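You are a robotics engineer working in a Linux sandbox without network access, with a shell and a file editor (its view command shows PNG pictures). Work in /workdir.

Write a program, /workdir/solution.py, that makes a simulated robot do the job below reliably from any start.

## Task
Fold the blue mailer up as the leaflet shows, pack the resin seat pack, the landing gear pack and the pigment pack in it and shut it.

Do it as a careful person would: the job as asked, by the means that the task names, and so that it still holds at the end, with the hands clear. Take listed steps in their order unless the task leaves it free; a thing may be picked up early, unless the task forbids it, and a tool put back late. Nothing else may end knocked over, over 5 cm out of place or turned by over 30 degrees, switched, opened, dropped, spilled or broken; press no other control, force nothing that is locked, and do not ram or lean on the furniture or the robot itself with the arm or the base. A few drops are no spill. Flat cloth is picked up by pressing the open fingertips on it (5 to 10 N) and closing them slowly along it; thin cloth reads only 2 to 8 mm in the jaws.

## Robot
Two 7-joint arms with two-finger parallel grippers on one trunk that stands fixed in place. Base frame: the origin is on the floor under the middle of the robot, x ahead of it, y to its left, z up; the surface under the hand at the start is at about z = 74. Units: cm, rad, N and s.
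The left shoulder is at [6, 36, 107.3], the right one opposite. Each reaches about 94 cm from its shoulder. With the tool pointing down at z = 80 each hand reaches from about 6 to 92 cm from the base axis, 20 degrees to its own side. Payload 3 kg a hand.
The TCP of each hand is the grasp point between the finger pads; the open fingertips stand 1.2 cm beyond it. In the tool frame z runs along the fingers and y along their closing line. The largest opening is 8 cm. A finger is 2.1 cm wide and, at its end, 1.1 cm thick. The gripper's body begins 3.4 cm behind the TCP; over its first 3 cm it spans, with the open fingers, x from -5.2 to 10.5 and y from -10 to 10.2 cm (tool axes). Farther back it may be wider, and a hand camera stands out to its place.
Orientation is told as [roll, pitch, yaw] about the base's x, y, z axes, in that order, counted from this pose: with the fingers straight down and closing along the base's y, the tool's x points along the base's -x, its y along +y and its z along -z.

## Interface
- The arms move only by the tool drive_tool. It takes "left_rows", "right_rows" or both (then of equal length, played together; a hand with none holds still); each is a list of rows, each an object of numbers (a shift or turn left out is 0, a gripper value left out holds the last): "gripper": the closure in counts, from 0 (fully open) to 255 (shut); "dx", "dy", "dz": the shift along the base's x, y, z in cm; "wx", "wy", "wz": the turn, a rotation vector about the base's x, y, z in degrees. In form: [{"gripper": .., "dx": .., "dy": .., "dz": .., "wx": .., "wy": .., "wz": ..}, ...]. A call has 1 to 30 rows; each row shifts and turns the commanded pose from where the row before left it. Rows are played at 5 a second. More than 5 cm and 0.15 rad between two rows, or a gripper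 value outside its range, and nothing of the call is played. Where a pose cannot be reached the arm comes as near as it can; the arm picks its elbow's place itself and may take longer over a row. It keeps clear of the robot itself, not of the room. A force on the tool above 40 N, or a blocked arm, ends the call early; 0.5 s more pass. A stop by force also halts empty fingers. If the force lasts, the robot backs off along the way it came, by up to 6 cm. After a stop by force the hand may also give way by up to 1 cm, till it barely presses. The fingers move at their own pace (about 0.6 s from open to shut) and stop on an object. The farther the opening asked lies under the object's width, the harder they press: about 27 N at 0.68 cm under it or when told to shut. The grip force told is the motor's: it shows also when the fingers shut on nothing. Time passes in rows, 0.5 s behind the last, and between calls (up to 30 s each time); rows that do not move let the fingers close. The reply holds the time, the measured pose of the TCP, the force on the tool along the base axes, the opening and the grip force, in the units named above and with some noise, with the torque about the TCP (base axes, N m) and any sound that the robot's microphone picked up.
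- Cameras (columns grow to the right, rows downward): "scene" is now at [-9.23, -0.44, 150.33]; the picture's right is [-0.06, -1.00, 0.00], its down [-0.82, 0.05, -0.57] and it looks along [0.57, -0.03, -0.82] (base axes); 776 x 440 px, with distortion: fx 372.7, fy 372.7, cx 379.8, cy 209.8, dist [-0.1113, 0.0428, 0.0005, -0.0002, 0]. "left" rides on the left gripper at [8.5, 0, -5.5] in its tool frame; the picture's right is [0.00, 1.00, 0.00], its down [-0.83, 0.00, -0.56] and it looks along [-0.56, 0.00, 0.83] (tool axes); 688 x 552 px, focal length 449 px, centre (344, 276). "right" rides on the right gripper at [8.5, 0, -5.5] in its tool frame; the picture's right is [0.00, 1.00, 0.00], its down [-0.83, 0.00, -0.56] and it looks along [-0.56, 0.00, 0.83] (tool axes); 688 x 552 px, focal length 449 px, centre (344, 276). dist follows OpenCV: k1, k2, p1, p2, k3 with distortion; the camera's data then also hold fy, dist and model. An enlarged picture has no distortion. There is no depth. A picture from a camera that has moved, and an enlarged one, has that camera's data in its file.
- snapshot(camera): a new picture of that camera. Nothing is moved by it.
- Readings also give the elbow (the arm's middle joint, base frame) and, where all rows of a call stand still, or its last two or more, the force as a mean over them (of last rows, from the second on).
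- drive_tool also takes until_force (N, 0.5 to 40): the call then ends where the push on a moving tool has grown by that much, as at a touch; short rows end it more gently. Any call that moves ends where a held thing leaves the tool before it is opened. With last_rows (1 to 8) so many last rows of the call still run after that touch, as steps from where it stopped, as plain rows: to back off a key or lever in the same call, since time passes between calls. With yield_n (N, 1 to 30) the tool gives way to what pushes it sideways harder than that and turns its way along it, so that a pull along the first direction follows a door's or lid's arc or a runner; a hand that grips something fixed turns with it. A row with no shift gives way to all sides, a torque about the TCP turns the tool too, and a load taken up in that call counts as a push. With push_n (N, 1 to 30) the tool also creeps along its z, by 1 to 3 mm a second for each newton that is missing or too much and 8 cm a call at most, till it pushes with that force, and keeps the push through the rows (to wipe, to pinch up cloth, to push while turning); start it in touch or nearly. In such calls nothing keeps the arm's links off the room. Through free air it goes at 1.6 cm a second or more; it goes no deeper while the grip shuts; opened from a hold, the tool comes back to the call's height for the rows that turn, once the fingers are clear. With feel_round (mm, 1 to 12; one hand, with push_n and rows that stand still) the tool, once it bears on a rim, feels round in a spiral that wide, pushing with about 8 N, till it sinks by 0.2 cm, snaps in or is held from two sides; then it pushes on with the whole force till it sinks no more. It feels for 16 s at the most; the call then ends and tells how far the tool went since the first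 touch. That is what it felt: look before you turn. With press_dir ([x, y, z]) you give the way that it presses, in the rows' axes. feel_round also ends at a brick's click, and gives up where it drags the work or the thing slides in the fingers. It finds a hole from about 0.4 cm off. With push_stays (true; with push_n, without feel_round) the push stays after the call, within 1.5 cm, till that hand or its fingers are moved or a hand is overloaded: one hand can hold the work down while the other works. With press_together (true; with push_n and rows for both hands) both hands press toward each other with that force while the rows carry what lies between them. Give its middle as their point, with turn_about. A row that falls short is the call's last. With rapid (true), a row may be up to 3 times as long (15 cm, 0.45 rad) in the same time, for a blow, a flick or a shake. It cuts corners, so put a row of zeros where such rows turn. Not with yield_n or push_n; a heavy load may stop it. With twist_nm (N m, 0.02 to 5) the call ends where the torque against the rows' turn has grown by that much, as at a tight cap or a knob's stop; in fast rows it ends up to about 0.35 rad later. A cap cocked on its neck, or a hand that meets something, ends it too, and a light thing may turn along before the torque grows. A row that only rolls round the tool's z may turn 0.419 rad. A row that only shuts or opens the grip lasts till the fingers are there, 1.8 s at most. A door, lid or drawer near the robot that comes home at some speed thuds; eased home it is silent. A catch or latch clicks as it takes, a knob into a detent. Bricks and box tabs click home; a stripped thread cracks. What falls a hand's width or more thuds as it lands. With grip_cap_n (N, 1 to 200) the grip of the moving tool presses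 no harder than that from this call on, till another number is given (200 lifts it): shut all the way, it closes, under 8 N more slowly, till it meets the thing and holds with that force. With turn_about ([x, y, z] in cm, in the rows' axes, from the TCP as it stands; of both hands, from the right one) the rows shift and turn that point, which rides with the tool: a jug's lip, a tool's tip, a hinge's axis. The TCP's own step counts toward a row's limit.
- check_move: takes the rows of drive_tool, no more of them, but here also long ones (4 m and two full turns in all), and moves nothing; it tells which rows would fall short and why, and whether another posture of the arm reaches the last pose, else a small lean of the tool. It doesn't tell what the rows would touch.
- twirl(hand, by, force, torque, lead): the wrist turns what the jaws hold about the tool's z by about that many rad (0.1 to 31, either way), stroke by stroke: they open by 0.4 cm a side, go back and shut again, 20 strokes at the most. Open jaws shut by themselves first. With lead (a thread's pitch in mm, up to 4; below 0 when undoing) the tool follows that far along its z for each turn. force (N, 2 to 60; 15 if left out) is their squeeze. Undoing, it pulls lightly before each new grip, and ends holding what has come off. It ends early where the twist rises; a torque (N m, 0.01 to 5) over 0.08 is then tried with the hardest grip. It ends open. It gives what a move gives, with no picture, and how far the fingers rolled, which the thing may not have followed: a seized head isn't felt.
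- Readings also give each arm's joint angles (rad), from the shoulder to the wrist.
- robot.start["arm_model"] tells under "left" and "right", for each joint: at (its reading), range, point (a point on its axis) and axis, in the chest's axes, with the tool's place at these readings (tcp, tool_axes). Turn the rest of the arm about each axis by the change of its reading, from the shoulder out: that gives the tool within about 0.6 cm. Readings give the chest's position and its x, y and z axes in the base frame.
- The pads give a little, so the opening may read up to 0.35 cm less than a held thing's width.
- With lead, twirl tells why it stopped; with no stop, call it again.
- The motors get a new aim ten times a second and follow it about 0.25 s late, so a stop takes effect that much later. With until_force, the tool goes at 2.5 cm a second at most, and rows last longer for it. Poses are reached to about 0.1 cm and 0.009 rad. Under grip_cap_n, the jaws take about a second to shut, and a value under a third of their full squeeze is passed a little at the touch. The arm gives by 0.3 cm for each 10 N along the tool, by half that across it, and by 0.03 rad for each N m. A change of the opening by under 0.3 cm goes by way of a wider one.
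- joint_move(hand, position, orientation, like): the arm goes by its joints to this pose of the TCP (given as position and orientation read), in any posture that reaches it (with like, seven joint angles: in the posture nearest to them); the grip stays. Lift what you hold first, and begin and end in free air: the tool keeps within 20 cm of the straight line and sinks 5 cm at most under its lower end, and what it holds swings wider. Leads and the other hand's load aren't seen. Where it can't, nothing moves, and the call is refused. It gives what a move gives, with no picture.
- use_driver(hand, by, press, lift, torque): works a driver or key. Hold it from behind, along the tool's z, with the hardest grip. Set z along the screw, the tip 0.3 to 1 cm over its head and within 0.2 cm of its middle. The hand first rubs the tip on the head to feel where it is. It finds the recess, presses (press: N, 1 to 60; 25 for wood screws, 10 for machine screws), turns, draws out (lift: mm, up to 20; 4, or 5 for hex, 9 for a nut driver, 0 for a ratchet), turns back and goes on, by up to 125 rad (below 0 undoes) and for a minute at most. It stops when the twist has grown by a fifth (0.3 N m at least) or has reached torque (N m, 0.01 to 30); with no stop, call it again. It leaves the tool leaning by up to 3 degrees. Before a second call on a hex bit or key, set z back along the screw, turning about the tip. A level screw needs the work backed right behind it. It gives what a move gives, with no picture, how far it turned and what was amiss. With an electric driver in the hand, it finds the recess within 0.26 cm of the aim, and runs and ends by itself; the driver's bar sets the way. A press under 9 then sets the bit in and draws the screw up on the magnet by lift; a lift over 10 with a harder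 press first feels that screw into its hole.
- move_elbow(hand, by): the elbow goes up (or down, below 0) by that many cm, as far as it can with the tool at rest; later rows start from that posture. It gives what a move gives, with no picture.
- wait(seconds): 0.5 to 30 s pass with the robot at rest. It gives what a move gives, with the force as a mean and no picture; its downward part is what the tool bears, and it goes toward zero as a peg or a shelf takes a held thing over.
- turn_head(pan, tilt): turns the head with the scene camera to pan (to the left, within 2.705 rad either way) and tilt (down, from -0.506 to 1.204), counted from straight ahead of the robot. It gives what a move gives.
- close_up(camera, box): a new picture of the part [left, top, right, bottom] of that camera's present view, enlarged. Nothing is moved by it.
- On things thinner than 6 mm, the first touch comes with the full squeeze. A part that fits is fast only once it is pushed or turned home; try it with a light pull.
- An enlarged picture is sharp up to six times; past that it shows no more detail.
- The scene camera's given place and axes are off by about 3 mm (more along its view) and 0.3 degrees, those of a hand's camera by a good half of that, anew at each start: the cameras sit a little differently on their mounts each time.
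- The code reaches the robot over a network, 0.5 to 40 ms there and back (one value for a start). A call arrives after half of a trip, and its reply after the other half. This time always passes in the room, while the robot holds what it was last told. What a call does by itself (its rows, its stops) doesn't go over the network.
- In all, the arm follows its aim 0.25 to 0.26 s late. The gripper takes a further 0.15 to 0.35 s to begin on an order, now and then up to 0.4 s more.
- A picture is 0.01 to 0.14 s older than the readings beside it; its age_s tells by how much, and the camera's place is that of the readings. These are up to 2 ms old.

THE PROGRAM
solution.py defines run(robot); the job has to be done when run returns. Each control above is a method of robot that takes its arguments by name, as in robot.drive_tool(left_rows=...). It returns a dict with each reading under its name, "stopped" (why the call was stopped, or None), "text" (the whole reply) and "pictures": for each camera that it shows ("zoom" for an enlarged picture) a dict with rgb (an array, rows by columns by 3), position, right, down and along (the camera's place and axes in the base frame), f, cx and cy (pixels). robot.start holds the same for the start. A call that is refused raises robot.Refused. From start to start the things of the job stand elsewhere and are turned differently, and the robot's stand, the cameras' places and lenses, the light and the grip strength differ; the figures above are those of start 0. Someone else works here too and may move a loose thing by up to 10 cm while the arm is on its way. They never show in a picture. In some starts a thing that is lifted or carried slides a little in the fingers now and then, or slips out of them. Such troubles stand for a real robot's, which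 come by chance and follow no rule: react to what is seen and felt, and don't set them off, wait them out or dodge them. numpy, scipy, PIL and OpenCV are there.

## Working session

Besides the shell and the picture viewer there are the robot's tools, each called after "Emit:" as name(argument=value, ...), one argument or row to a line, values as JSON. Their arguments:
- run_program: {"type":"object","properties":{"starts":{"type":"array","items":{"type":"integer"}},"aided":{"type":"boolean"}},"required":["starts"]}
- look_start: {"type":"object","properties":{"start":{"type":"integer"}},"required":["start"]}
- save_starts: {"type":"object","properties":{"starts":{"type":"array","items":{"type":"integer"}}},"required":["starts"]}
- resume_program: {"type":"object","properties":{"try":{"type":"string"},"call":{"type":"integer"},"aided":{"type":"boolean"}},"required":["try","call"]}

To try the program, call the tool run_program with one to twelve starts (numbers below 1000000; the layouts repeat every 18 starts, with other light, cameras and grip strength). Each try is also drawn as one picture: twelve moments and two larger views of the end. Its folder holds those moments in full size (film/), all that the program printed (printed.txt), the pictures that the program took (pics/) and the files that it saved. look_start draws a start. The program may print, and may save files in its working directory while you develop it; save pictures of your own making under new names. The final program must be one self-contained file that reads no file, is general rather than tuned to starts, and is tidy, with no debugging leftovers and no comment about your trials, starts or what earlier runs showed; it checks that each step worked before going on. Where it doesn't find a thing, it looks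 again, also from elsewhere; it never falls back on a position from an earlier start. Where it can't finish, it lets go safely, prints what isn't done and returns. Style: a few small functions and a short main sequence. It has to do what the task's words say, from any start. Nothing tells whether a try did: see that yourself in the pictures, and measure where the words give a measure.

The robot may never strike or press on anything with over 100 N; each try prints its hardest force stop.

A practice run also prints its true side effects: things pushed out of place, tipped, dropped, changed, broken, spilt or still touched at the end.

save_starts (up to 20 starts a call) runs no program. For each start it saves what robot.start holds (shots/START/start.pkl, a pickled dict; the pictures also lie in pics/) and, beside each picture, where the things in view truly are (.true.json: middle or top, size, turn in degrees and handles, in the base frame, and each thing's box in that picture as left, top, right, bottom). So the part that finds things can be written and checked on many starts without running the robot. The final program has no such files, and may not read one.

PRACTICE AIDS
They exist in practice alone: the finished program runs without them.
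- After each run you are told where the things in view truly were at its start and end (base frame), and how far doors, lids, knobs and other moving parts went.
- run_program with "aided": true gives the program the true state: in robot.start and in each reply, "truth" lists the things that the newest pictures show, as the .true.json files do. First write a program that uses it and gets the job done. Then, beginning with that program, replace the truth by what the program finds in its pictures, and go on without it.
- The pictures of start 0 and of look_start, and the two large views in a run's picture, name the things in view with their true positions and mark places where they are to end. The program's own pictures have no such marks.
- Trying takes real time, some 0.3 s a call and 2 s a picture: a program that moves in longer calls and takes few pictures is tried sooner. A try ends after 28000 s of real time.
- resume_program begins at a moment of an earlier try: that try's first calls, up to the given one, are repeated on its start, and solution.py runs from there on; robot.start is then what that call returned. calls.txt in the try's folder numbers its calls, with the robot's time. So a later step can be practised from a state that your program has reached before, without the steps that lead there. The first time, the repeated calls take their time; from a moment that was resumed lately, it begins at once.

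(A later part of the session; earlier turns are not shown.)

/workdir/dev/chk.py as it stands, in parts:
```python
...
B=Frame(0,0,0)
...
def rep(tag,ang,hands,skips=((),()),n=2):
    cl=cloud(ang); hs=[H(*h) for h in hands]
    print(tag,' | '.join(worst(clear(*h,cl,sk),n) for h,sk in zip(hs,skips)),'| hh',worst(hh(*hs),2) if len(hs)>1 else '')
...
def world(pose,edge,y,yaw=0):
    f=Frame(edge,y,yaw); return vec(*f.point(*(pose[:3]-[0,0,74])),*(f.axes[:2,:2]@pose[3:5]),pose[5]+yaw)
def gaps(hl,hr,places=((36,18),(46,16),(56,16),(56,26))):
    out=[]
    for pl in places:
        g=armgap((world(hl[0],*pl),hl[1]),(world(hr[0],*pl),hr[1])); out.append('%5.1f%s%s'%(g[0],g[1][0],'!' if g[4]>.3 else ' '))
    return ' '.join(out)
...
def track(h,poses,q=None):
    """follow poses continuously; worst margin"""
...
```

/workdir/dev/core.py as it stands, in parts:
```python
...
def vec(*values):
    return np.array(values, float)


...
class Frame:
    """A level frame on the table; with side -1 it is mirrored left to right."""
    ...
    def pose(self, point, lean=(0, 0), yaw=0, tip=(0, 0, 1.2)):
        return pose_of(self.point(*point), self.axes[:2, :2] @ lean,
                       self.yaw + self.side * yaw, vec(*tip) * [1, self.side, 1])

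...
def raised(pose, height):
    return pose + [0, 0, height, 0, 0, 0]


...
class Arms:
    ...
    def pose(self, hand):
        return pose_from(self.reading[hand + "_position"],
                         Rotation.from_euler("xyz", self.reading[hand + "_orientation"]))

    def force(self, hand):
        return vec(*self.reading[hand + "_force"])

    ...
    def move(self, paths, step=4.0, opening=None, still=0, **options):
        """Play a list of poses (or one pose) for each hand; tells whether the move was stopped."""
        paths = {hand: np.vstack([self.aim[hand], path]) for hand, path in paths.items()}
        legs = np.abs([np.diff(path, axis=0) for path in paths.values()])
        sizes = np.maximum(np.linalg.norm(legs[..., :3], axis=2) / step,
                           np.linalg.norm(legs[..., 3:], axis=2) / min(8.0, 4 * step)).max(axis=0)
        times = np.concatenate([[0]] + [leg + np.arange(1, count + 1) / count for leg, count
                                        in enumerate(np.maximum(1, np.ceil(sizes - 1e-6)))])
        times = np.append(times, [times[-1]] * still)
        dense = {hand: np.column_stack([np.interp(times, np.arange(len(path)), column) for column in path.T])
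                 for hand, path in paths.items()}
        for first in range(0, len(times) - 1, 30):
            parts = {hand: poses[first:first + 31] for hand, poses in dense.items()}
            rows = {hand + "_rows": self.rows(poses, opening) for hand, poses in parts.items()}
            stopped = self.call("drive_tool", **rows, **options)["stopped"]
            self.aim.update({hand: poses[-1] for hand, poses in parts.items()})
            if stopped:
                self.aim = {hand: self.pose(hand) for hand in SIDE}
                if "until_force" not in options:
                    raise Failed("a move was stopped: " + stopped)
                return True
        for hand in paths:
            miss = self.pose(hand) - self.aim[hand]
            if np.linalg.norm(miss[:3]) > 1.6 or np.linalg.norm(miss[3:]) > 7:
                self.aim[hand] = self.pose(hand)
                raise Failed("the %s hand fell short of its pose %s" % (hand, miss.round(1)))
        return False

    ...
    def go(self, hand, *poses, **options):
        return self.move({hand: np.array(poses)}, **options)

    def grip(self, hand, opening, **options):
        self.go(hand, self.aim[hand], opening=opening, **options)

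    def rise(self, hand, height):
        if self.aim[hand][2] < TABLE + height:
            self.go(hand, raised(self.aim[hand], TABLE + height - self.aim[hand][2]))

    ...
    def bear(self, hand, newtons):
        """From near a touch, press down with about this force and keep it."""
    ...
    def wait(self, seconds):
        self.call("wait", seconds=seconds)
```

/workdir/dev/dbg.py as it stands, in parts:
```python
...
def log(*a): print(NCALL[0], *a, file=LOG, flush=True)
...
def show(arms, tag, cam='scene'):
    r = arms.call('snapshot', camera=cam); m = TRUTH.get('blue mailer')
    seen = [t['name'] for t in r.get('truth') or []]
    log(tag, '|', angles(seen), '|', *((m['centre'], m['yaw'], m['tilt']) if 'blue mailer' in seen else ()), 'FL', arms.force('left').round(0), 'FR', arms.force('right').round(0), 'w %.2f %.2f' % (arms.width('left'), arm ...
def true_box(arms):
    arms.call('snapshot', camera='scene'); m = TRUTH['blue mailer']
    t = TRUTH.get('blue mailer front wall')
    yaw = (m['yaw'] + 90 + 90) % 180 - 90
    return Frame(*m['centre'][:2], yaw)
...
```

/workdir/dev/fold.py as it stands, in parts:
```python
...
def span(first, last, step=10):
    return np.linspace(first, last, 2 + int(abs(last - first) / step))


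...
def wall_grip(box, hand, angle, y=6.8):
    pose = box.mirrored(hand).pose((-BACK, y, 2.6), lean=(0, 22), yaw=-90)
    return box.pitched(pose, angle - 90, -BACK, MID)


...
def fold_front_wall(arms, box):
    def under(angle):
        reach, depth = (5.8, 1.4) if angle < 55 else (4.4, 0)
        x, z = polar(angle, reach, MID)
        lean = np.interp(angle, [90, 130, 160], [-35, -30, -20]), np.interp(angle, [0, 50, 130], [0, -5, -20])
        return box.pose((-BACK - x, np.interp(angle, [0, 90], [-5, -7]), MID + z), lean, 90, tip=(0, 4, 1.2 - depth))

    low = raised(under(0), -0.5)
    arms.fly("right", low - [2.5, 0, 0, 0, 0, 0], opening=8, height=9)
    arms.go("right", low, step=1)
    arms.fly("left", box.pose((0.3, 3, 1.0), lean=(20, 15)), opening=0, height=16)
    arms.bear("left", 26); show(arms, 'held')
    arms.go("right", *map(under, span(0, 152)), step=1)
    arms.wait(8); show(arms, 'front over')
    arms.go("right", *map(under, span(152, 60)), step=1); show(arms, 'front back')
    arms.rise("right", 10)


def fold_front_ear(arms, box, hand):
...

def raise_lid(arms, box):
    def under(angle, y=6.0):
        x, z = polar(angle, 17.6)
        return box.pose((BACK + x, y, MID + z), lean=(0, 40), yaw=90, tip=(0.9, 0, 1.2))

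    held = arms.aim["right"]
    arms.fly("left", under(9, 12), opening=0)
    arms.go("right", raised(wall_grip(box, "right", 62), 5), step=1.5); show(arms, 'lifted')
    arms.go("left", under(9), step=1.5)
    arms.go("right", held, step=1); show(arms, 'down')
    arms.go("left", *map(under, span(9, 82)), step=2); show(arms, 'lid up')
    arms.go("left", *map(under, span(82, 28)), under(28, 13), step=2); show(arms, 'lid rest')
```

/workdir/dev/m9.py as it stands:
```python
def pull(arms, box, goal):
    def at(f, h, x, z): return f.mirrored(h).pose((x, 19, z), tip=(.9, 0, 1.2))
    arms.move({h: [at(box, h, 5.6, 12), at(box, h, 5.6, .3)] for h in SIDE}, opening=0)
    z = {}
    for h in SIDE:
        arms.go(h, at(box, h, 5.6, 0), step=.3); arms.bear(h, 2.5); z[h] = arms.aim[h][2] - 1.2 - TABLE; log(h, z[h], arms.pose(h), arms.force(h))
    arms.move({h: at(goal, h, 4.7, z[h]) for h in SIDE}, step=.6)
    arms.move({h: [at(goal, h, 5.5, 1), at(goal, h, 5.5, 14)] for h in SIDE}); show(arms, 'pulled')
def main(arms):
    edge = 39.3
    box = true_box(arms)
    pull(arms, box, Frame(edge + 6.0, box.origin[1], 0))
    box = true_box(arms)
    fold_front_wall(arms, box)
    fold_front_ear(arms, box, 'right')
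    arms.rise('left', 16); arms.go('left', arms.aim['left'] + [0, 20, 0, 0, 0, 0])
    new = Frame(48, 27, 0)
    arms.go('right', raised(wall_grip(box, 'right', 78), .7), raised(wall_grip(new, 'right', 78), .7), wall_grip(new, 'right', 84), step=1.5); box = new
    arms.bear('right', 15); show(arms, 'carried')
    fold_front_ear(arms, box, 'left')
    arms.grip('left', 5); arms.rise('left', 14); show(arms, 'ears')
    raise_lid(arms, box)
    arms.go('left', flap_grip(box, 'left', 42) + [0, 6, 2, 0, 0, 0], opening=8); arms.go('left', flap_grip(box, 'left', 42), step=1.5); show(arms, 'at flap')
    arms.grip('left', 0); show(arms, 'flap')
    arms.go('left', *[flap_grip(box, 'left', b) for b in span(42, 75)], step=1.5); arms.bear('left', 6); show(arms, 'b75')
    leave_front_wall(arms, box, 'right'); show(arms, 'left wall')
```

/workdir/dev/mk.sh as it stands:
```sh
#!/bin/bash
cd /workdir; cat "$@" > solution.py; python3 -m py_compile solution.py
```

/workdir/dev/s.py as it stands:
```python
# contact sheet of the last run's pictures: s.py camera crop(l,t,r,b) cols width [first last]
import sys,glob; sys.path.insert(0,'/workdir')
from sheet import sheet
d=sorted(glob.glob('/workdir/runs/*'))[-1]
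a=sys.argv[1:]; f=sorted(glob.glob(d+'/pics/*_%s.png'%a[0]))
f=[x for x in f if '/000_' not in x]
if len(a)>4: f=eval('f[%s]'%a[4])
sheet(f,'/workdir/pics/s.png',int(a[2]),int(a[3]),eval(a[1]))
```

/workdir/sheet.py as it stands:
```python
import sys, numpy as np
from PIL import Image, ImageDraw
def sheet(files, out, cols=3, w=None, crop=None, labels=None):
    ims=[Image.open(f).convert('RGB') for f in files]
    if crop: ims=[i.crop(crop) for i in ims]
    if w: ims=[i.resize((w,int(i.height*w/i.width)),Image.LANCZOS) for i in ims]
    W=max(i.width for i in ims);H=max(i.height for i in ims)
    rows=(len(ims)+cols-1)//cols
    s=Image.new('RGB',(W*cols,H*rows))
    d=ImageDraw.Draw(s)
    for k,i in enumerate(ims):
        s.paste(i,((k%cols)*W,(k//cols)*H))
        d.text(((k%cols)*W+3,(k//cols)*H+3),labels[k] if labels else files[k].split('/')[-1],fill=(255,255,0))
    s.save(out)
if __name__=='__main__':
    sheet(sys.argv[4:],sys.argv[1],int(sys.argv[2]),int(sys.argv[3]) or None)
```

Emit:
run_program(
  starts=[13],
  aided=true,
)

```text
start 13: the program ran to its end; ended at 45 s after 27 calls; force stops 0; side effects: mailer is still touched; picture: runs/037_start13/film.png
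truly, at the start (base frame, cm): blue mailer middle [53.3, 16.5, 74.1], turned -83.0 degrees; resin seat pack middle [51.8, -32.4, 75.2], turned 169.0 degrees; blue mailer inside top [53.7, 16.5, 74.3], turned -83.0 degrees; landing gear pack middle [52.7, -25.3, 75.2], turned 172.0 degrees; pigment pack middle [53.7, -18.2, 75.2], turned 175.0 degrees; spares tray middle [52.7, -25.3, 74.4], turned 172.0 degrees; blue mailer left outer wall middle [51.7, 29.1, 74.1], turned to -0.0 degrees (shut 90.0, open 0.0); blue mailer front wall middle [45.4, 15.4, 74.1], turned to 0.0 degrees (shut 90.0, open 0.0); blue mailer left front ear middle [44.0, 27.1, 74.1], turned to -0.0 degrees (shut 90.0, open 0.0); blue mailer left wall top middle [51.3, 32.3, 74.1], turned to -0.0 degrees (shut 90.0, open 0.0); blue mailer left back ear middle [59.7, 29.1, 74.1], turned to 0.0 degrees (shut 90.0, open 0.0); blue mailer back wall middle [61.3, 17.5, 74.1], turned to -0.0 degrees (shut 90.0, open 0.0); blue mailer left inner wall middle [50.9, 35.5, 74.1], turned to -0.0 degrees (shut 90.0, open 0.0); blue mailer right inner wall middle [55.8, -2.5, 74.1], turned to -0.0 degrees (shut 90.0, open 0.0); blue mailer right front ear middle [47.0, 3.8, 74.1], turned to -0.0 degrees (shut 90.0, open 0.0); blue mailer right outer wall middle [55.0, 3.8, 74.1], turned to -0.0 degrees (shut 90.0, open 0.0)
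truly, at the end (base frame, cm): blue mailer middle [45.8, 16.5, 74.1], turned -86.0 degrees; resin seat pack middle [51.8, -32.4, 75.2], turned 169.0 degrees; blue mailer inside top [46.2, 16.5, 74.3], turned -86.0 degrees; landing gear pack middle [52.7, -25.3, 75.2], turned 172.0 degrees; pigment pack middle [53.7, -18.2, 75.2], turned 175.0 degrees; blue mailer front wall middle [40.2, 16.1, 77.0], turned to 81.8 degrees (shut 90.0, open 0.0); blue mailer right front ear middle [41.0, 4.4, 76.9], turned to -0.9 degrees (shut 90.0, open 0.0); blue mailer back wall middle [53.8, 17.0, 74.2], turned to 0.2 degrees (shut 90.0, open 0.0); blue mailer left outer wall middle [44.9, 29.2, 74.1], turned to 0.0 degrees (shut 90.0, open 0.0); blue mailer left front ear middle [39.4, 27.8, 76.9], turned to -0.9 degrees (shut 90.0, open 0.0); blue mailer left back ear middle [52.9, 28.7, 74.2], turned to 0.0 degrees (shut 90.0, open 0.0); blue mailer right outer wall middle [46.6, 3.8, 74.2], turned to 0.1 degrees (shut 90.0, open 0.0); blue mailer left wall top middle [44.7, 32.4, 74.2], turned to -0.0 degrees (shut 90.0, open 0.0); blue mailer right wall top middle [46.8, 0.5, 74.2], turned to -0.0 degrees (shut 90.0, open 0.0); blue mailer lid middle [61.7, 17.5, 74.2], turned to -0.1 degrees (shut 90.0, open 0.0); blue mailer left inner wall middle [44.5, 35.6, 74.2], turned to 0.0 degrees (shut 90.0, open 0.0)
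truly, parts that move: blue mailer left outer wall turns from 90 (shut) to 0 (open) degrees: -0 at the start, -0 to 0.1 on the way, 0 at the end; blue mailer front wall turns from 90 (shut) to 0 (open) degrees: 0 at the start, 0 to 138.6 on the way, 81.8 at the end; blue mailer left front ear turns from 90 (shut) to 0 (open) degrees: -0 at the start, -7.9 to -0 on the way, -0.9 at the end; blue mailer left wall top turns from 90 (shut) to 0 (open) degrees: -0 at the start, -0 to -0 on the way, -0 at the end; blue mailer left back ear turns from 90 (shut) to 0 (open) degrees: 0 at the start, 0 to 0 on the way, 0 at the end; blue mailer back wall turns from 90 (shut) to 0 (open) degrees: -0 at the start, -0 to 0.2 on the way, 0.2 at the end; blue mailer left inner wall turns from 90 (shut) to 0 (open) degrees: -0 at the start, -0 to -0 on the way, 0 at the end; blue mailer right inner wall turns from 90 (shut) to 0 (open) degrees: -0 at the start, -0 to -0 on the way, 0 at the end
```

```bash
cd /workdir; d=$(ls -d runs/*|tail -1); cat $d/log.txt; tail -1 $d/calls.txt;  python3 dev/s.py scene "(130,80,460,300)" 5 330 2:
```

```text
8 left -0.09900000000000375 [57.48 36.11 75.21 -0.1  -0.13  7.1 ] [ 2.2 -0.2  2.2]
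10 right 0.0 [62.02 -1.75 75.2   0.01 -0.11  6.88] [-0.1 -0.3  2.1]
13 pulled |  | [45.1, 16.8, 74.2] -90.0 0 FL [ 1.  0. -0.] FR [ 1.  0. -2.] w 0.01 0.00
21 held |  | [45.2, 16.8, 74.1] -90.0 0 FL [-4.  4. 23.] FR [ 1. -0.  0.] w 0.01 7.98
24 front over | F=139 Lfe=-8 Rfe=-8 | [45.8, 16.5, 74.1] -86.0 0 FL [ 5. -3. 20.] FR [-3.  0.  9.] w 0.01 7.96
26 front back | F=82 | [45.8, 16.5, 74.1] -86.0 0 FL [ 5. -3. 19.] FR [-1. -1. -1.] w 0.01 7.94
27 FAILED the right hand fell short of its pose [-0.  -0.1 -1.9 -0.1  0.  -0. ]
27 ['right hand out of reach, approached as far as the arm can: row 1 (row 1: the arm would meet the other arm; short by 1.9 cm and 0.0 rad)', "right joints allow a turn about the tool's z of: [1.222, 0.0]"] [0.12, 0.466, 0.168, 2.381, 0.471, 0.613, -0.15] [0.96, 0.461, -0.028, 2.19, -1.56, 0.394, 0.829] [46.4  20.08 75.74 19.27 14.86 -0.09] [ 40.18  10.09  82.08 -35.14  -6.87  89.96] [ 4.6 -2.5 18.4] [0.2 0.3 0.6]
27 45.3 s drive_tool
```

```bash
cd /workdir; python3 - <<'EOF'
s=open('dev/fold.py').read()
s=s.replace('''    arms.go("right", *map(under, span(152, 60)), step=1); show(arms, 'front back')
    arms.rise("right", 10)
''','''    arms.go("right", *map(under, span(152, 75)), step=1); show(arms, 'front back')
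    arms.go("right", wall_grip(box, "right", 80) + [0, -2, 5, 0, 0, 0], step=2)
''')
open('dev/fold.py','w').write(s)
s=open('dev/m9.py').read()
s=s.replace('''    fold_front_ear(arms, box, 'right')''','''    box = true_box(arms)
    fold_front_ear(arms, box, 'right')''')
open('dev/m9.py','w').write(s)
EOF
dev/mk.sh dev/core.py dev/dbg.py dev/fold.py dev/m9.py
```

```text
(no output)
```

Emit:
run_program(
  starts=[13],
  aided=true,
)

```text
start 13: the program ran to its end; ended at 3 s after 2 calls; force stops 1, the hardest at 40 N; side effects: none; picture: runs/038_start13/film.png
truly, at the start (base frame, cm): blue mailer middle [53.3, 16.5, 74.1], turned -83.0 degrees; resin seat pack middle [51.8, -32.4, 75.2], turned 169.0 degrees; blue mailer inside top [53.7, 16.5, 74.3], turned -83.0 degrees; landing gear pack middle [52.7, -25.3, 75.2], turned 172.0 degrees; pigment pack middle [53.7, -18.2, 75.2], turned 175.0 degrees; spares tray middle [52.7, -25.3, 74.4], turned 172.0 degrees; blue mailer left outer wall middle [51.7, 29.1, 74.1], turned to -0.0 degrees (shut 90.0, open 0.0); blue mailer front wall middle [45.4, 15.4, 74.1], turned to 0.0 degrees (shut 90.0, open 0.0); blue mailer left front ear middle [44.0, 27.1, 74.1], turned to -0.0 degrees (shut 90.0, open 0.0); blue mailer left wall top middle [51.3, 32.3, 74.1], turned to -0.0 degrees (shut 90.0, open 0.0); blue mailer left back ear middle [59.7, 29.1, 74.1], turned to 0.0 degrees (shut 90.0, open 0.0); blue mailer back wall middle [61.3, 17.5, 74.1], turned to -0.0 degrees (shut 90.0, open 0.0); blue mailer left inner wall middle [50.9, 35.5, 74.1], turned to -0.0 degrees (shut 90.0, open 0.0); blue mailer right inner wall middle [55.8, -2.5, 74.1], turned to -0.0 degrees (shut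 90.0, open 0.0); blue mailer right front ear middle [47.0, 3.8, 74.1], turned to -0.0 degrees (shut 90.0, open 0.0); blue mailer right outer wall middle [55.0, 3.8, 74.1], turned to -0.0 degrees (shut 90.0, open 0.0)
truly, at the end (base frame, cm): blue mailer middle [53.3, 16.5, 74.1], turned -83.0 degrees; resin seat pack middle [51.8, -32.4, 75.2], turned 169.0 degrees; blue mailer inside top [53.7, 16.5, 74.3], turned -83.0 degrees; landing gear pack middle [52.7, -25.3, 75.2], turned 172.0 degrees; pigment pack middle [53.7, -18.2, 75.2], turned 175.0 degrees; blue mailer right inner wall middle [55.8, -2.5, 74.1], turned to -0.0 degrees (shut 90.0, open 0.0); blue mailer left inner wall middle [50.9, 35.5, 74.1], turned to -0.0 degrees (shut 90.0, open 0.0); blue mailer right wall top middle [55.4, 0.6, 74.1], turned to -0.0 degrees (shut 90.0, open 0.0); blue mailer left wall top middle [51.3, 32.3, 74.1], turned to -0.0 degrees (shut 90.0, open 0.0); blue mailer left back ear middle [59.7, 29.1, 74.1], turned to 0.0 degrees (shut 90.0, open 0.0); blue mailer right back ear middle [62.7, 5.9, 74.1], turned to 0.0 degrees (shut 90.0, open 0.0); blue mailer right outer wall middle [55.0, 3.8, 74.1], turned to -0.0 degrees (shut 90.0, open 0.0); blue mailer left outer wall middle [51.7, 29.1, 74.1], turned to -0.0 degrees (shut 90.0, open 0.0); blue mailer left lid wing middle [67.8, 29.3, 74.1], turned to 0.0 degrees (shut 90.0, open 0.0); blue mailer right lid wing middle [70.6, 7.8, 74.1], turned to 0.0 degrees (shut 90.0, open 0.0); blue mailer right front ear middle [47.0, 3.8, 74.1], turned to -0.0 degrees (shut 90.0, open 0.0)
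truly, parts that move: blue mailer left outer wall turns from 90 (shut) to 0 (open) degrees: -0 at the start, -0 to -0 on the way, -0 at the end; blue mailer front wall turns from 90 (shut) to 0 (open) degrees: 0 at the start, 0 to 0 on the way, 0 at the end; blue mailer left front ear turns from 90 (shut) to 0 (open) degrees: -0 at the start, -0 to -0 on the way, -0 at the end; blue mailer left wall top turns from 90 (shut) to 0 (open) degrees: -0 at the start, -0 to -0 on the way, -0 at the end; blue mailer left back ear turns from 90 (shut) to 0 (open) degrees: 0 at the start, 0 to 0 on the way, 0 at the end; blue mailer back wall turns from 90 (shut) to 0 (open) degrees: -0 at the start, -0 to -0 on the way, -0 at the end; blue mailer left inner wall turns from 90 (shut) to 0 (open) degrees: -0 at the start, -0 to -0 on the way, -0 at the end; blue mailer right inner wall turns from 90 (shut) to 0 (open) degrees: -0 at the start, -0 to -0 on the way, -0 at the end
```

```bash
cd /workdir; d=$(ls -d runs/*|tail -1); cat $d/log.txt; tail -1 $d/calls.txt;  python3 dev/s.py scene "(130,80,460,300)" 5 330 6:
```

```text
2 FAILED a move was stopped: stopped in row 10 (left hand): the force on the tool passed its limit at 40 N (the readings are from after the stop); the commanded pose is now the measured one
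2 ["left joints allow a turn about the tool's z of: [4.538, -2.618]", "right joints allow a turn about the tool's z of: [2.094, -4.712]", 'stops so far: 1, the hardest at 40 N', 'stopped in row 10 (left hand): the force on the tool passed its limit at 40 N (the readings are from after the stop); the commanded pose is now the measured one'] [0.017, 0.541, -0.017, 2.293, 0.04, 0.314, 0.084] [0.412, 0.813, 0.145, 1.744, -0.183, 0.599, 0.543] [57.52 36.17 75.25  0.37  0.28  6.88] [61.85 -1.73 75.21  0.13 -0.1   6.82] [ 0.  -0.1 -0.3] [ 0.5 -0.2 -0.8]
2 3.0 s drive_tool
Traceback (most recent call last):
  File "/workdir/dev/s.py", line 8, in <module>
    sheet(f,'/workdir/pics/s.png',int(a[2]),int(a[3]),eval(a[1]))
    ~~~~~^^^^^^^^^^^^^^^^^^^^^^^^^^^^^^^^^^^^^^^^^^^^^^^^^^^^^^^^
  File "/workdir/sheet.py", line 7, in sheet
    W=max(i.width for i in ims);H=max(i.height for i in ims)
ValueError: max() iterable argument is empty
```

```bash
cd /workdir; python3 - <<'EOF'
s=open('dev/core.py').read()
s=s.replace('''        times = np.append(times, [times[-1]] * still)
''','''        if sizes[-1] * step > 1.5 < step:
            times = np.insert(times, -1, times[-1] - vec(0.4, 0.1) * (times[-1] - times[-2]))
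        times = np.append(times, [times[-1]] * still)
''')
open('dev/core.py','w').write(s)
s=open('dev/m9.py').read()
s=s.replace("at(box, h, 5.6, .3)] for","at(box, h, 5.6, 1)] for")
open('dev/m9.py','w').write(s)
EOF
dev/mk.sh dev/core.py dev/dbg.py dev/fold.py dev/m9.py
```

```text
(no output)
```

Emit:
run_program(
  starts=[13],
  aided=true,
)

```text
start 13: the program crashed; ended at 108 s after 62 calls; force stops 0; side effects: mailer front is still touched; picture: runs/039_start13/film.png
truly, at the start (base frame, cm): blue mailer middle [53.3, 16.5, 74.1], turned -83.0 degrees; resin seat pack middle [51.8, -32.4, 75.2], turned 169.0 degrees; blue mailer inside top [53.7, 16.5, 74.3], turned -83.0 degrees; landing gear pack middle [52.7, -25.3, 75.2], turned 172.0 degrees; pigment pack middle [53.7, -18.2, 75.2], turned 175.0 degrees; spares tray middle [52.7, -25.3, 74.4], turned 172.0 degrees; blue mailer left outer wall middle [51.7, 29.1, 74.1], turned to -0.0 degrees (shut 90.0, open 0.0); blue mailer front wall middle [45.4, 15.4, 74.1], turned to 0.0 degrees (shut 90.0, open 0.0); blue mailer left front ear middle [44.0, 27.1, 74.1], turned to -0.0 degrees (shut 90.0, open 0.0); blue mailer left wall top middle [51.3, 32.3, 74.1], turned to -0.0 degrees (shut 90.0, open 0.0); blue mailer left back ear middle [59.7, 29.1, 74.1], turned to 0.0 degrees (shut 90.0, open 0.0); blue mailer back wall middle [61.3, 17.5, 74.1], turned to -0.0 degrees (shut 90.0, open 0.0); blue mailer left inner wall middle [50.9, 35.5, 74.1], turned to -0.0 degrees (shut 90.0, open 0.0); blue mailer right inner wall middle [55.8, -2.5, 74.1], turned to -0.0 degrees (shut 90.0, open 0.0); blue mailer right front ear middle [47.0, 3.8, 74.1], turned to -0.0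 degrees (shut 90.0, open 0.0); blue mailer right outer wall middle [55.0, 3.8, 74.1], turned to -0.0 degrees (shut 90.0, open 0.0)
truly, at the end (base frame, cm): blue mailer middle [50.7, 21.0, 74.2], turned -81.0 degrees; resin seat pack middle [51.8, -32.4, 75.2], turned 169.0 degrees; blue mailer inside top [51.0, 21.0, 74.3], turned -81.0 degrees; landing gear pack middle [52.7, -25.3, 75.2], turned 172.0 degrees; pigment pack middle [53.7, -18.2, 75.2], turned 175.0 degrees; blue mailer front wall middle [45.1, 20.1, 77.0], turned to 79.6 degrees (shut 90.0, open 0.0); blue mailer left lid wing middle [64.8, 34.1, 74.2], turned to 1.3 degrees (shut 90.0, open 0.0); blue mailer right front ear middle [47.0, 8.5, 76.9], turned to 2.3 degrees (shut 90.0, open 0.0); blue mailer left front ear middle [43.3, 31.7, 76.9], turned to 0.7 degrees (shut 90.0, open 0.0); blue mailer right outer wall middle [52.6, 8.4, 74.2], turned to 0.0 degrees (shut 90.0, open 0.0); blue mailer left outer wall middle [48.7, 33.6, 74.2], turned to 0.1 degrees (shut 90.0, open 0.0); blue mailer back wall middle [58.6, 22.2, 74.2], turned to -0.0 degrees (shut 90.0, open 0.0); blue mailer left back ear middle [56.6, 33.8, 74.2], turned to 1.2 degrees (shut 90.0, open 0.0); blue mailer right wall top middle [53.1, 5.2, 74.2], turned to 0.4 degrees (shut 90.0, open 0.0); blue mailer left wall top middle [48.2, 36.8, 74.2], turned to -0.1 degrees (shut 90.0, open 0.0); blue mailer tuck flap middle [73.8, 24.6, 74.2], turned to 0.0 degrees (shut 90.0, open 0.0)
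truly, parts that move: blue mailer left outer wall turns from 90 (shut) to 0 (open) degrees: -0 at the start, -0 to 0.9 on the way, 0.1 at the end; blue mailer front wall turns from 90 (shut) to 0 (open) degrees: 0 at the start, 0 to 135.9 on the way, 79.6 at the end; blue mailer left front ear turns from 90 (shut) to 0 (open) degrees: -0 at the start, -2.8 to 1.9 on the way, 0.7 at the end; blue mailer left wall top turns from 90 (shut) to 0 (open) degrees: -0 at the start, -0.1 to -0 on the way, -0.1 at the end; blue mailer left back ear turns from 90 (shut) to 0 (open) degrees: 0 at the start, 0 to 1.4 on the way, 1.2 at the end; blue mailer back wall turns from 90 (shut) to 0 (open) degrees: -0 at the start, -0 to 0.2 on the way, -0 at the end; blue mailer left inner wall turns from 90 (shut) to 0 (open) degrees: -0 at the start, -0 to -0 on the way, -0 at the end; blue mailer right inner wall turns from 90 (shut) to 0 (open) degrees: -0 at the start, -0 to 0.2 on the way, 0.2 at the end
Traceback (most recent call last):
  File "solution.py", line 212, in run
    def run(robot): guarded(main, robot)
                    ~~~~~~~^^^^^^^^^^^^^
  File "solution.py", line 209, in guarded
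    try: fn(arms)
         ~~^^^^^^
  File "solution.py", line 315, in main
    arms.go('left', flap_grip(box, 'left', 42) + [0, 6, 2, 0, 0, 0], opening=8); arms.go('left', flap_grip(box, 'left', 42), step=1.5); show(arms, 'at flap')
    ~~~~~~~^^^^^^^^^^^^^^^^^^^^^^^^^^^^^^^^^^^^^^^^^^^^^^^^^^^^^^^^^^^^^^^^^^^^
  File "solution.py", line 145, in go
    return self.move({hand: np.array(poses)}, **options)
           ~~~~~~~~~^^^^^^^^^^^^^^^^^^^^^^^^^^^^^^^^^^^^
  File "solution.py", line 120, in move
    stopped = self.call("drive_tool", **rows, **options)["stopped"]
              ~~~~~~~~~^^^^^^^^^^^^^^^^^^^^^^^^^^^^^^^^^
  File "solution.py", line 183, in _counted
    r = _call(self, name, **k)
  File "solution.py", line 89, in call
    reply = getattr(self.robot, name)(**arguments)
Refused: row 1 steps farther than a row can; nothing moved
```

```bash
cd /workdir; d=$(ls -d runs/*|tail -1); cat $d/log.txt; tail -1 $d/calls.txt;  python3 dev/s.py scene "(130,80,460,300)" 5 330 6:
```

```text
4 left 0.0 [57.51 36.19 75.21  0.09  0.24  6.82] [-1.1 -0.7  1.6]
7 right -0.03629999999999711 [62.16 -1.68 75.21  0.11  0.01  6.88] [ 1.6 -1.7  2.6]
10 pulled |  | [45.1, 16.7, 74.2] -90.0 0 FL [-0.  0.  0.] FR [ 0.  0. -0.] w 0.01 0.00
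19 held |  | [45.2, 16.6, 74.1] -90.0 0 FL [-9.  4. 27.] FR [-0. -0. -1.] w 0.01 8.00
22 front over | F=136 Lfe=-3 Rfe=-3 | [45.9, 16.4, 74.1] -86.0 0 FL [ 4. -2. 22.] FR [-3. -0.  8.] w 0.01 7.99
24 front back | F=80 | [45.9, 16.4, 74.1] -86.0 0 FL [ 4. -2. 23.] FR [0. 0. 1.] w 0.01 8.00
29 ear150 | F=117 Rfe=2 | [46.7, 16.9, 74.1] -79.0 0 FL [ 4.  7. 21.] FR [-1. -1.  0.] w 0.01 4.97
33 ear pinched | F=90 Rfe=2 | [46.7, 16.9, 74.1] -78.0 0 FL [ 3.  6. 23.] FR [-1. -0. -0.] w 0.01 0.00
41 carried | F=79 Rfe=2 | [50.6, 20.8, 74.1] -82.0 0 FL [-1. -1. -0.] FR [-2. -3. 13.] w 0.01 0.00
44 ear150 | F=79 Rfe=2 | [50.6, 20.9, 74.1] -82.0 0 FL [0. 0. 0.] FR [-2. -3. 13.] w 5.04 0.00
48 ear pinched | F=79 Lfe=2 Rfe=2 | [50.5, 21.0, 74.1] -81.0 0 FL [6. 3. 2.] FR [-5. -5. 14.] w 0.31 0.00
51 ears | F=80 Rfe=2 | [50.5, 21.0, 74.2] -81.0 0 FL [ 0. -0.  0.] FR [-4. -1. 13.] w 5.05 0.00
54 lifted | F=78 Rfe=2 | [50.6, 20.9, 74.2] -81.0 0 FL [-0.  0.  0.] FR [-0. -1. -0.] w 0.00 0.00
57 down | F=80 Rfe=2 | [50.6, 21.0, 74.2] -81.0 0 FL [-1.  0.  0.] FR [-2. -1. 12.] w 0.00 0.00
59 lid up | F=80 Rfe=2 | [50.6, 21.0, 74.2] -81.0 0 FL [ 1.  0. -0.] FR [-2. -0. 12.] w 0.00 0.00
61 lid rest | F=80 Rfe=2 | [50.7, 21.0, 74.2] -81.0 0 FL [ 0. -0.  1.] FR [-3. -1. 11.] w 0.00 0.00
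61 107.6 s snapshot
```

```bash
cd /workdir; python3 - <<'EOF'
s=open('dev/core.py').read()
s=s.replace('''        sizes = np.maximum(np.linalg.norm(legs[..., :3], axis=2) / step,
                           np.linalg.norm(legs[..., 3:], axis=2) / min(8.0, 4 * step)).max(axis=0)
''','''        turns = np.linalg.norm(legs[..., 3:5], axis=2) + legs[..., 5]
        sizes = np.maximum(np.linalg.norm(legs[..., :3], axis=2) / step, turns / min(8.4, 5 * step)).max(axis=0)
''')
open('dev/core.py','w').write(s)
s=open('dev/fold.py').read()
s=s.replace('''    arms.go("right", *map(under, span(0, 152)), step=1)
    arms.wait(8); show(arms, 'front over')
    arms.go("right", *map(under, span(152, 75)), step=1); show(arms, 'front back')
    arms.go("right", wall_grip(box, "right", 80) + [0, -2, 5, 0, 0, 0], step=2)
''','''    arms.go("right", *map(under, span(0, 148)), step=1); show(arms, 'front 148')
    for angle in range(152, 180, 4):
        arms.go("right", under(angle), step=0.5, still=3); log(angle, arms.force('right'))
        if np.linalg.norm(arms.force("right")) > 15:
            break
    arms.wait(6); show(arms, 'front over')
    arms.go("right", *map(under, span(angle, 100)), step=1)
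    arms.go("right", wall_grip(box, "right", 84, y=6), step=1); show(arms, 'front back')
''')
open('dev/fold.py','w').write(s)
s=open('dev/m9.py').read()
i=s.index("    box = true_box(arms)\n    fold_front_ear(arms, box, 'right')"); j=s.index("    raise_lid")
s=s[:i]+'''    arms.rise('left', 16); arms.go('left', arms.aim['left'] + [0, 20, 0, 0, 0, 0])
    box = true_box(arms)
    arms.go('right', wall_grip(box, 'right', 84, 6), step=1); arms.grip('right', 0)
    new = Frame(48, 27, 0)
    arms.go('right', raised(wall_grip(box, 'right', 80, 6), .7), raised(wall_grip(new, 'right', 80, 6), .7), wall_grip(new, 'right', 84, 6), step=1.5); box = new
    arms.bear('right', 15); show(arms, 'carried')
    fold_front_ear(arms, box, 'left'); arms.bear('left', 15)
    arms.grip('right', 5); arms.rise('right', 9)
    fold_front_ear(arms, box, 'right'); arms.bear('right', 15)
    arms.grip('left', 5); arms.rise('left', 14); show(arms, 'ears')
'''+s[j:]
open('dev/m9.py','w').write(s)
EOF
dev/mk.sh dev/core.py dev/dbg.py dev/fold.py dev/m9.py
```

```text
(no output)
```

Emit:
run_program(
  starts=[13],
  aided=true,
)

```text
start 13: the program ran to its end; ended at 40 s after 26 calls; force stops 1, the hardest at 40 N; side effects: mailer is still touched; mailer front is still touched; picture: runs/040_start13/film.png
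truly, at the start (base frame, cm): blue mailer middle [53.3, 16.5, 74.1], turned -83.0 degrees; resin seat pack middle [51.8, -32.4, 75.2], turned 169.0 degrees; blue mailer inside top [53.7, 16.5, 74.3], turned -83.0 degrees; landing gear pack middle [52.7, -25.3, 75.2], turned 172.0 degrees; pigment pack middle [53.7, -18.2, 75.2], turned 175.0 degrees; spares tray middle [52.7, -25.3, 74.4], turned 172.0 degrees; blue mailer left outer wall middle [51.7, 29.1, 74.1], turned to -0.0 degrees (shut 90.0, open 0.0); blue mailer front wall middle [45.4, 15.4, 74.1], turned to 0.0 degrees (shut 90.0, open 0.0); blue mailer left front ear middle [44.0, 27.1, 74.1], turned to -0.0 degrees (shut 90.0, open 0.0); blue mailer left wall top middle [51.3, 32.3, 74.1], turned to -0.0 degrees (shut 90.0, open 0.0); blue mailer left back ear middle [59.7, 29.1, 74.1], turned to 0.0 degrees (shut 90.0, open 0.0); blue mailer back wall middle [61.3, 17.5, 74.1], turned to -0.0 degrees (shut 90.0, open 0.0); blue mailer left inner wall middle [50.9, 35.5, 74.1], turned to -0.0 degrees (shut 90.0, open 0.0); blue mailer right inner wall middle [55.8, -2.5, 74.1], turned to -0.0 degrees (shut 90.0, open 0.0); blue mailer right front ear middle [47.0, 3.8, 74.1], turned to -0.0 degrees (shut 90.0, open 0.0); blue mailer right outer wall middle [55.0, 3.8, 74.1], turned to -0.0 degrees (shut 90.0, open 0.0)
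truly, at the end (base frame, cm): blue mailer middle [46.2, 16.4, 74.1], turned -84.0 degrees; resin seat pack middle [51.8, -32.4, 75.2], turned 169.0 degrees; blue mailer inside top [46.6, 16.4, 74.3], turned -84.0 degrees; landing gear pack middle [52.7, -25.3, 75.2], turned 172.0 degrees; pigment pack middle [53.7, -18.2, 75.2], turned 175.0 degrees; blue mailer front wall middle [42.9, 16.1, 76.3], turned to 130.3 degrees (shut 90.0, open 0.0); blue mailer right front ear middle [43.9, 4.4, 76.3], turned to -0.6 degrees (shut 90.0, open 0.0); blue mailer right outer wall middle [47.4, 3.7, 74.2], turned to 0.2 degrees (shut 90.0, open 0.0); blue mailer back wall middle [54.2, 17.2, 74.2], turned to 0.1 degrees (shut 90.0, open 0.0); blue mailer left front ear middle [41.7, 27.8, 76.3], turned to -0.6 degrees (shut 90.0, open 0.0); blue mailer left outer wall middle [44.9, 29.1, 74.2], turned to 0.2 degrees (shut 90.0, open 0.0); blue mailer right wall top middle [47.7, 0.5, 74.2], turned to -0.1 degrees (shut 90.0, open 0.0); blue mailer right back ear middle [55.2, 5.5, 74.1], turned to 0.0 degrees (shut 90.0, open 0.0); blue mailer left back ear middle [52.9, 28.8, 74.2], turned to 0.1 degrees (shut 90.0, open 0.0); blue mailer left wall top middle [44.6, 32.3, 74.2], turned to -0.0 degrees (shut 90.0, open 0.0); blue mailer right inner wall middle [48.0, -2.6, 74.2], turned to 0.0 degrees (shut 90.0, open 0.0)
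truly, parts that move: blue mailer left outer wall turns from 90 (shut) to 0 (open) degrees: -0 at the start, -0 to 0.2 on the way, 0.2 at the end; blue mailer front wall turns from 90 (shut) to 0 (open) degrees: 0 at the start, 0 to 137.8 on the way, 130.3 at the end; blue mailer left front ear turns from 90 (shut) to 0 (open) degrees: -0 at the start, -6.1 to -0 on the way, -0.6 at the end; blue mailer left wall top turns from 90 (shut) to 0 (open) degrees: -0 at the start, -0 to -0 on the way, -0 at the end; blue mailer left back ear turns from 90 (shut) to 0 (open) degrees: 0 at the start, 0 to 0.1 on the way, 0.1 at the end; blue mailer back wall turns from 90 (shut) to 0 (open) degrees: -0 at the start, -0 to 0.2 on the way, 0.1 at the end; blue mailer left inner wall turns from 90 (shut) to 0 (open) degrees: -0 at the start, -0 to -0 on the way, 0 at the end; blue mailer right inner wall turns from 90 (shut) to 0 (open) degrees: -0 at the start, -0 to -0 on the way, 0 at the end
```

```bash
cd /workdir; d=$(ls -d runs/*|tail -1); cat $d/log.txt; tail -1 $d/calls.txt;  python3 dev/s.py scene "(130,80,460,300)" 5 330 8:
```

```text
6 left -0.11549999999999727 [57.54 36.16 75.2  -0.1  -0.13  6.99] [ 0.4 -0.3  2.7]
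11 right -0.17489999999999384 [62.06 -1.62 75.2  -0.01  0.11  7.22] [1.2 0.  1.9]
14 pulled |  | [45.2, 16.6, 74.1] -90.0 0 FL [ 0. -0.  0.] FR [0. 0. 0.] w 0.01 0.00
22 held |  | [45.2, 16.6, 74.1] -90.0 0 FL [-5.  3. 23.] FR [ 0. -1. -1.] w 0.01 7.96
24 front 148 | F=136 Lfe=-2 Rfe=-2 | [45.8, 16.3, 74.1] -86.0 0 FL [ 5. -3. 20.] FR [-2.  0.  8.] w 0.01 7.98
25 152 [-6.7 -4.4  9.7]
26 FAILED a move was stopped: stopped in row 3 (left hand): the force on the tool passed its limit at 40 N (the readings are from after the stop) (hand on the other arm); the commanded pose is now the measured one
26 ["right joints allow a turn about the tool's z of: [1.222, -0.873]", 'stops so far: 1, the hardest at 40 N', 'stopped in row 3 (left hand): the force on the tool passed its limit at 40 N (the readings are from after the stop) (hand on the other arm); the commanded pose is now the measured one'] [0.117, 0.468, 0.168, 2.368, 0.475, 0.637, -0.138] [0.777, 0.667, -0.11, 1.913, -1.962, -0.115, 1.126] [46.52 19.95 75.91 20.11 15.48  0.93] [ 47.13   8.99  79.71 -21.01 -21.2   90.36] [-0.8  0.7  4.8] [-2.3  1.4  3.9]
26 40.2 s drive_tool
Traceback (most recent call last):
  File "/workdir/dev/s.py", line 8, in <module>
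    sheet(f,'/workdir/pics/s.png',int(a[2]),int(a[3]),eval(a[1]))
    ~~~~~^^^^^^^^^^^^^^^^^^^^^^^^^^^^^^^^^^^^^^^^^^^^^^^^^^^^^^^^
  File "/workdir/sheet.py", line 7, in sheet
    W=max(i.width for i in ims);H=max(i.height for i in ims)
ValueError: max() iterable argument is empty
```

```bash
cd /workdir/dev; cat > t.py <<'EOF'
from chk import *
def polar(degrees, along, across=0.0):
    c, s = np.cos(np.radians(degrees)), np.sin(np.radians(degrees))
    return along * c + across * s, along * s - across * c
def under(angle,ys,w):
    reach, depth = (5.8, 1.4) if angle < 55 else (4.6, 0)
    x, z = polar(angle, reach, .15)
    lean = np.interp(angle, [90, 130, 160], [-35, -30, -25]), np.interp(angle, [0, 50, 130], [0, -10, -24])
    return B.pose((-5.15 - x, np.interp(angle, [50, 95, 135], ys), .15 + z), lean, 90, tip=(0, w/2, 1.2 - depth)),w
for Ly,ll,ys in ((3,(20,15),(-5,-7,-7)),(2,(20,22),(-3,-5,-8)),(1,(20,26),(-3,-4.5,-8))):
    print(Ly,ll,ys)
    L=(B.pose((.3,Ly,.3+.3+.38),lean=ll),0)
    for a in (0,30,60,90,110,130,150,162):
        R=under(a,ys,8)
        rep('%d %s'%(a,gaps(L,R)),dict(front=min(a,142)),[L,R],[[('f','table'),('f','base')],[('f','front'),('all','table')]],1)
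EOF
python3 t.py
```

```text
3 (20, 15) (-5, -7, -7)
0   6.2L    5.7L    5.5L    5.9L  body/outerL 1.4 | fm/base 2.4 | hh body/body 2.1 cam/block 2.8
30   4.1L    3.7L    3.6L    3.9L  body/outerL 1.4 | body/front 2.6 | hh body/fm 2.3 body/body 2.9
60   2.4L    2.5L    2.8L    2.4L  body/outerL 1.4 | body/front 2.5 | hh body/fm 0.8 body/body 2.4
90   2.9L    3.7L    4.3L    3.3L  body/outerL 1.4 | fp/fearR 1.2 | hh body/fm 1.3 body/body 3.3
110   3.7L    4.7L    5.3L    4.2L  body/outerL 1.4 | fp/fearR 1.0 | hh body/fm 1.3 body/body 2.9
130   4.4a    4.4a    5.9L    5.3L  body/front 1.1 | fp/fearR 1.1 | hh body/fm 1.5 body/block 1.9
150   4.0a    6.0a    6.3a    5.8a  body/fearL 0.4 | fp/fearR 0.8 | hh body/block 0.7 body/fm 1.8
162   3.0a    6.0a    6.4a    5.8a  body/fearL 0.4 | fp/base 0.4 | hh body/block 0.1 body/body 2.1
2 (20, 22) (-3, -5, -8)
0   6.6L    6.3L    6.0L    6.3L  body/outerL 0.5 | fm/base 2.4 | hh body/body 2.2 cam/block 2.4
30   4.9L    4.4L    4.0L    4.5L  body/outerL 0.5 | body/front 2.6 | hh cam/block 1.7 body/fm 2.3
60   3.2L    2.6L    2.6L    2.7L  body/outerL 0.5 | body/front 2.5 | hh body/fm 0.6 body/body 2.0
90   2.9L    3.1L    3.5L    3.0L  body/outerL 0.5 | body/front 2.4 | hh body/fm -0.5 body/body 2.0
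110   4.1L    4.8L    5.5L    4.6L  body/outerL 0.5 | fp/fearR 1.8 | hh body/fm 0.6 body/body 2.3
130   6.3L    6.6a    7.3L    7.0L  body/outerL 0.5 | fp/fearR 0.6 | hh body/block 2.0 body/fm 2.3
150   6.1a    7.7L    8.0L    7.6L  body/front 0.1 | fp/fearR 0.1 | hh body/block 1.2 body/fm 2.5
162   5.8a    8.2a    8.5a    8.1a  body/front 0.1 | fp/fearR -0.3 | hh body/block 0.7 body/fm 2.8
1 (20, 26) (-3, -4.5, -8)
0   6.9L    6.6L    6.3L    6.6L  body/outerL -0.1 | fm/base 2.4 | hh body/body 2.2 cam/block 2.3
30   5.4L    4.9L    4.6L    5.0L  body/outerL -0.1 | body/front 2.6 | hh cam/block 1.5 body/fm 2.3
60   3.8L    3.2L    3.0L    3.3L  body/outerL -0.1 | body/front 2.5 | hh body/fm 0.7 body/body 1.9
90   3.2L    3.2L    3.5L    3.2L  body/outerL -0.1 | body/front 2.4 | hh body/fm -1.2 body/body 1.8
110   4.3L    4.8L    5.4L    4.8L  body/outerL -0.1 | fp/fearR 2.1 | hh body/fm 0.1 body/body 1.7
130   6.6L    7.0a    7.6L    7.4L  body/outerL -0.1 | fp/fearR 0.6 | hh body/fm 1.8 body/block 1.8
150   6.7a    8.0L    8.3L    8.0L  body/outerL -0.1 | fp/fearR 0.1 | hh body/block 0.7 body/fm 2.3
162   6.4a    8.2R    8.2R    8.2R  body/outerL -0.1 | fp/fearR -0.3 | hh body/block 0.4 body/fm 2.6
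```

```bash
cd /workdir/dev; cat > t.py <<'EOF'
from chk import *
def polar(degrees, along, across=0.0):
    c, s = np.cos(np.radians(degrees)), np.sin(np.radians(degrees))
    return along * c + across * s, along * s - across * c
def under(angle,ys,w,lx):
    reach, depth = (5.8, 1.4) if angle < 55 else (4.7, 0)
    x, z = polar(angle, reach, .15)
    lean = lx, np.interp(angle, [0, 50, 130], [0, -12, -22])
    if w==0: return B.pose((-5.15 - x, np.interp(angle, [50, 95, 135], ys), .15 + z), lean, 90, tip=(0, -1.1, 1.2 - depth)),w
    return B.pose((-5.15 - x, np.interp(angle, [50, 95, 135], ys), .15 + z), lean, 90, tip=(0, w/2, 1.2 - depth)),w
for Ly,ll,ys,w,lx,As in ((2.5,(20,18),(-3,-4,-7),4,-35,(0,30,60,90)),(2.5,(20,18),(-3,-4,-6),0,-30,(60,90,110,130,150,162)),(2.5,(20,18),(-1,-2,-4),0,-40,(60,90,110,130,150,162))):
    print(Ly,ll,ys)
    L=(B.pose((.3,Ly,.3+.3+.38),lean=ll),0)
    for a in As:
        R=under(a,ys,w,lx)
        rep('%d %s'%(a,gaps(L,R)),dict(front=min(a,142)),[L,R],[[('f','table'),('f','base')],[('f','front'),('all','table')]],1)
        if a in (60,162): print([track('right',[world(R[0],x,16)]) for x in (35,46,56)])
EOF
python3 t.py
```

```text
2.5 (20, 18) (-3, -4, -7)
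0   7.9L    7.5L    7.3L    7.7L  body/outerL 0.9 | fm/base 1.7 | hh cam/body 3.3 body/body 3.4
30   6.1L    5.6L    5.2L    5.7L  body/outerL 0.9 | body/front 2.5 | hh cam/block 2.4 body/body 3.4
60   4.0L    3.4L    3.3L    3.5L  body/outerL 0.9 | body/front 2.5 | hh cam/block 2.8 body/body 3.0
['0.73(j4,q6 0.7)', '0.91(j4,q6 0.4)', '0.71(j6,q6 0.1)']
90   2.7L    2.7L    3.0L    2.6L  body/outerL 0.9 | cam/fearR 2.4 | hh body/fm 1.5 body/body 1.6
2.5 (20, 18) (-3, -4, -6)
60   6.0L    5.4L    5.2L    5.6L  body/outerL 0.9 | body/front 2.5 | hh cam/block 2.8 body/body 3.5
['0.74(j4,q6 0.6)', '0.89(j6,q6 0.3)', '0.60(j6,q6 0.0)']
90   4.6L    4.3L    4.3L    4.4L  body/outerL 0.9 | body/front 2.4 | hh body/body 2.0 cam/block 3.2
110   4.6L    4.6L    4.9L    4.6L  body/outerL 0.9 | fp/base 2.2 | hh body/body 1.1 body/fm 4.0
130   5.5L    4.7a    6.2a    5.7L  body/outerL 0.9 | fp/base 1.6 | hh body/body 1.2 body/fm 3.0
150   4.4a    4.3a    7.1L    6.4L  body/front 0.2 | fp/base 0.7 | hh body/body 1.0 body/fm 2.6
162   3.7a    4.0a    7.7L    6.9L  body/front 0.2 | fp/base 0.1 | hh body/body 1.0 body/block 2.5
['!1 0.00(j6,q6 -0.6)', '0.07(j6,q6 -0.5)', '0.19(j6,q6 -0.4)']
2.5 (20, 18) (-1, -2, -4)
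60   6.6L    6.2L    6.0L    6.4L  body/outerL 0.9 | cam/fearR 1.9 | hh cam/block 2.9 cam/fm 3.2
['0.78(j4,q6 0.9)', '0.92(j7,q6 0.6)', '0.91(j6,q6 0.3)']
90   5.2L    4.7L    4.5L    4.9L  body/outerL 0.9 | cam/fearR 1.9 | hh cam/block 2.1 body/body 3.2
110   4.9L    4.6L    4.6L    4.6L  body/outerL 0.9 | cam/fearR 1.8 | hh body/body 2.0 cam/block 2.5
130   5.4L    5.4L    5.6L    5.3L  body/outerL 0.9 | fp/base 1.4 | hh body/body 1.0 cam/block 3.2
150   5.5a    5.2a    5.6a    6.0L  body/front 0.2 | fp/base 0.6 | hh body/body 0.1 body/fm 2.8
162   5.2a    5.0a    5.4a    6.4L  body/front 0.2 | fp/base -0.1 | hh body/body -0.4 body/fm 3.0
['0.36(j7,q6 0.5)', '0.00(j6,q6 -0.6)', '0.07(j6,q6 -0.5)']
```

```bash
cd /workdir; python3 - <<'EOF'
s=open('dev/fold.py').read()
s=s.replace("[-35, -30, -20]), np.interp(angle, [0, 50, 130], [0, -5, -20])","[-35, -30, -25]), np.interp(angle, [0, 50, 130], [0, -10, -24])")
s=s.replace("np.interp(angle, [0, 90], [-5, -7])","np.interp(angle, [30, 95, 135], [-4, -6, -7.8])")
s=s.replace("(0.3, 3, 1.0), lean=(20, 15)","(0.5, 3.5, 1.0), lean=(20, 17)")
s=s.replace("range(152, 180, 4)","range(152, 166, 4)")
open('dev/fold.py','w').write(s)
EOF
dev/mk.sh dev/core.py dev/dbg.py dev/fold.py dev/m9.py
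```

```text
(no output)
```

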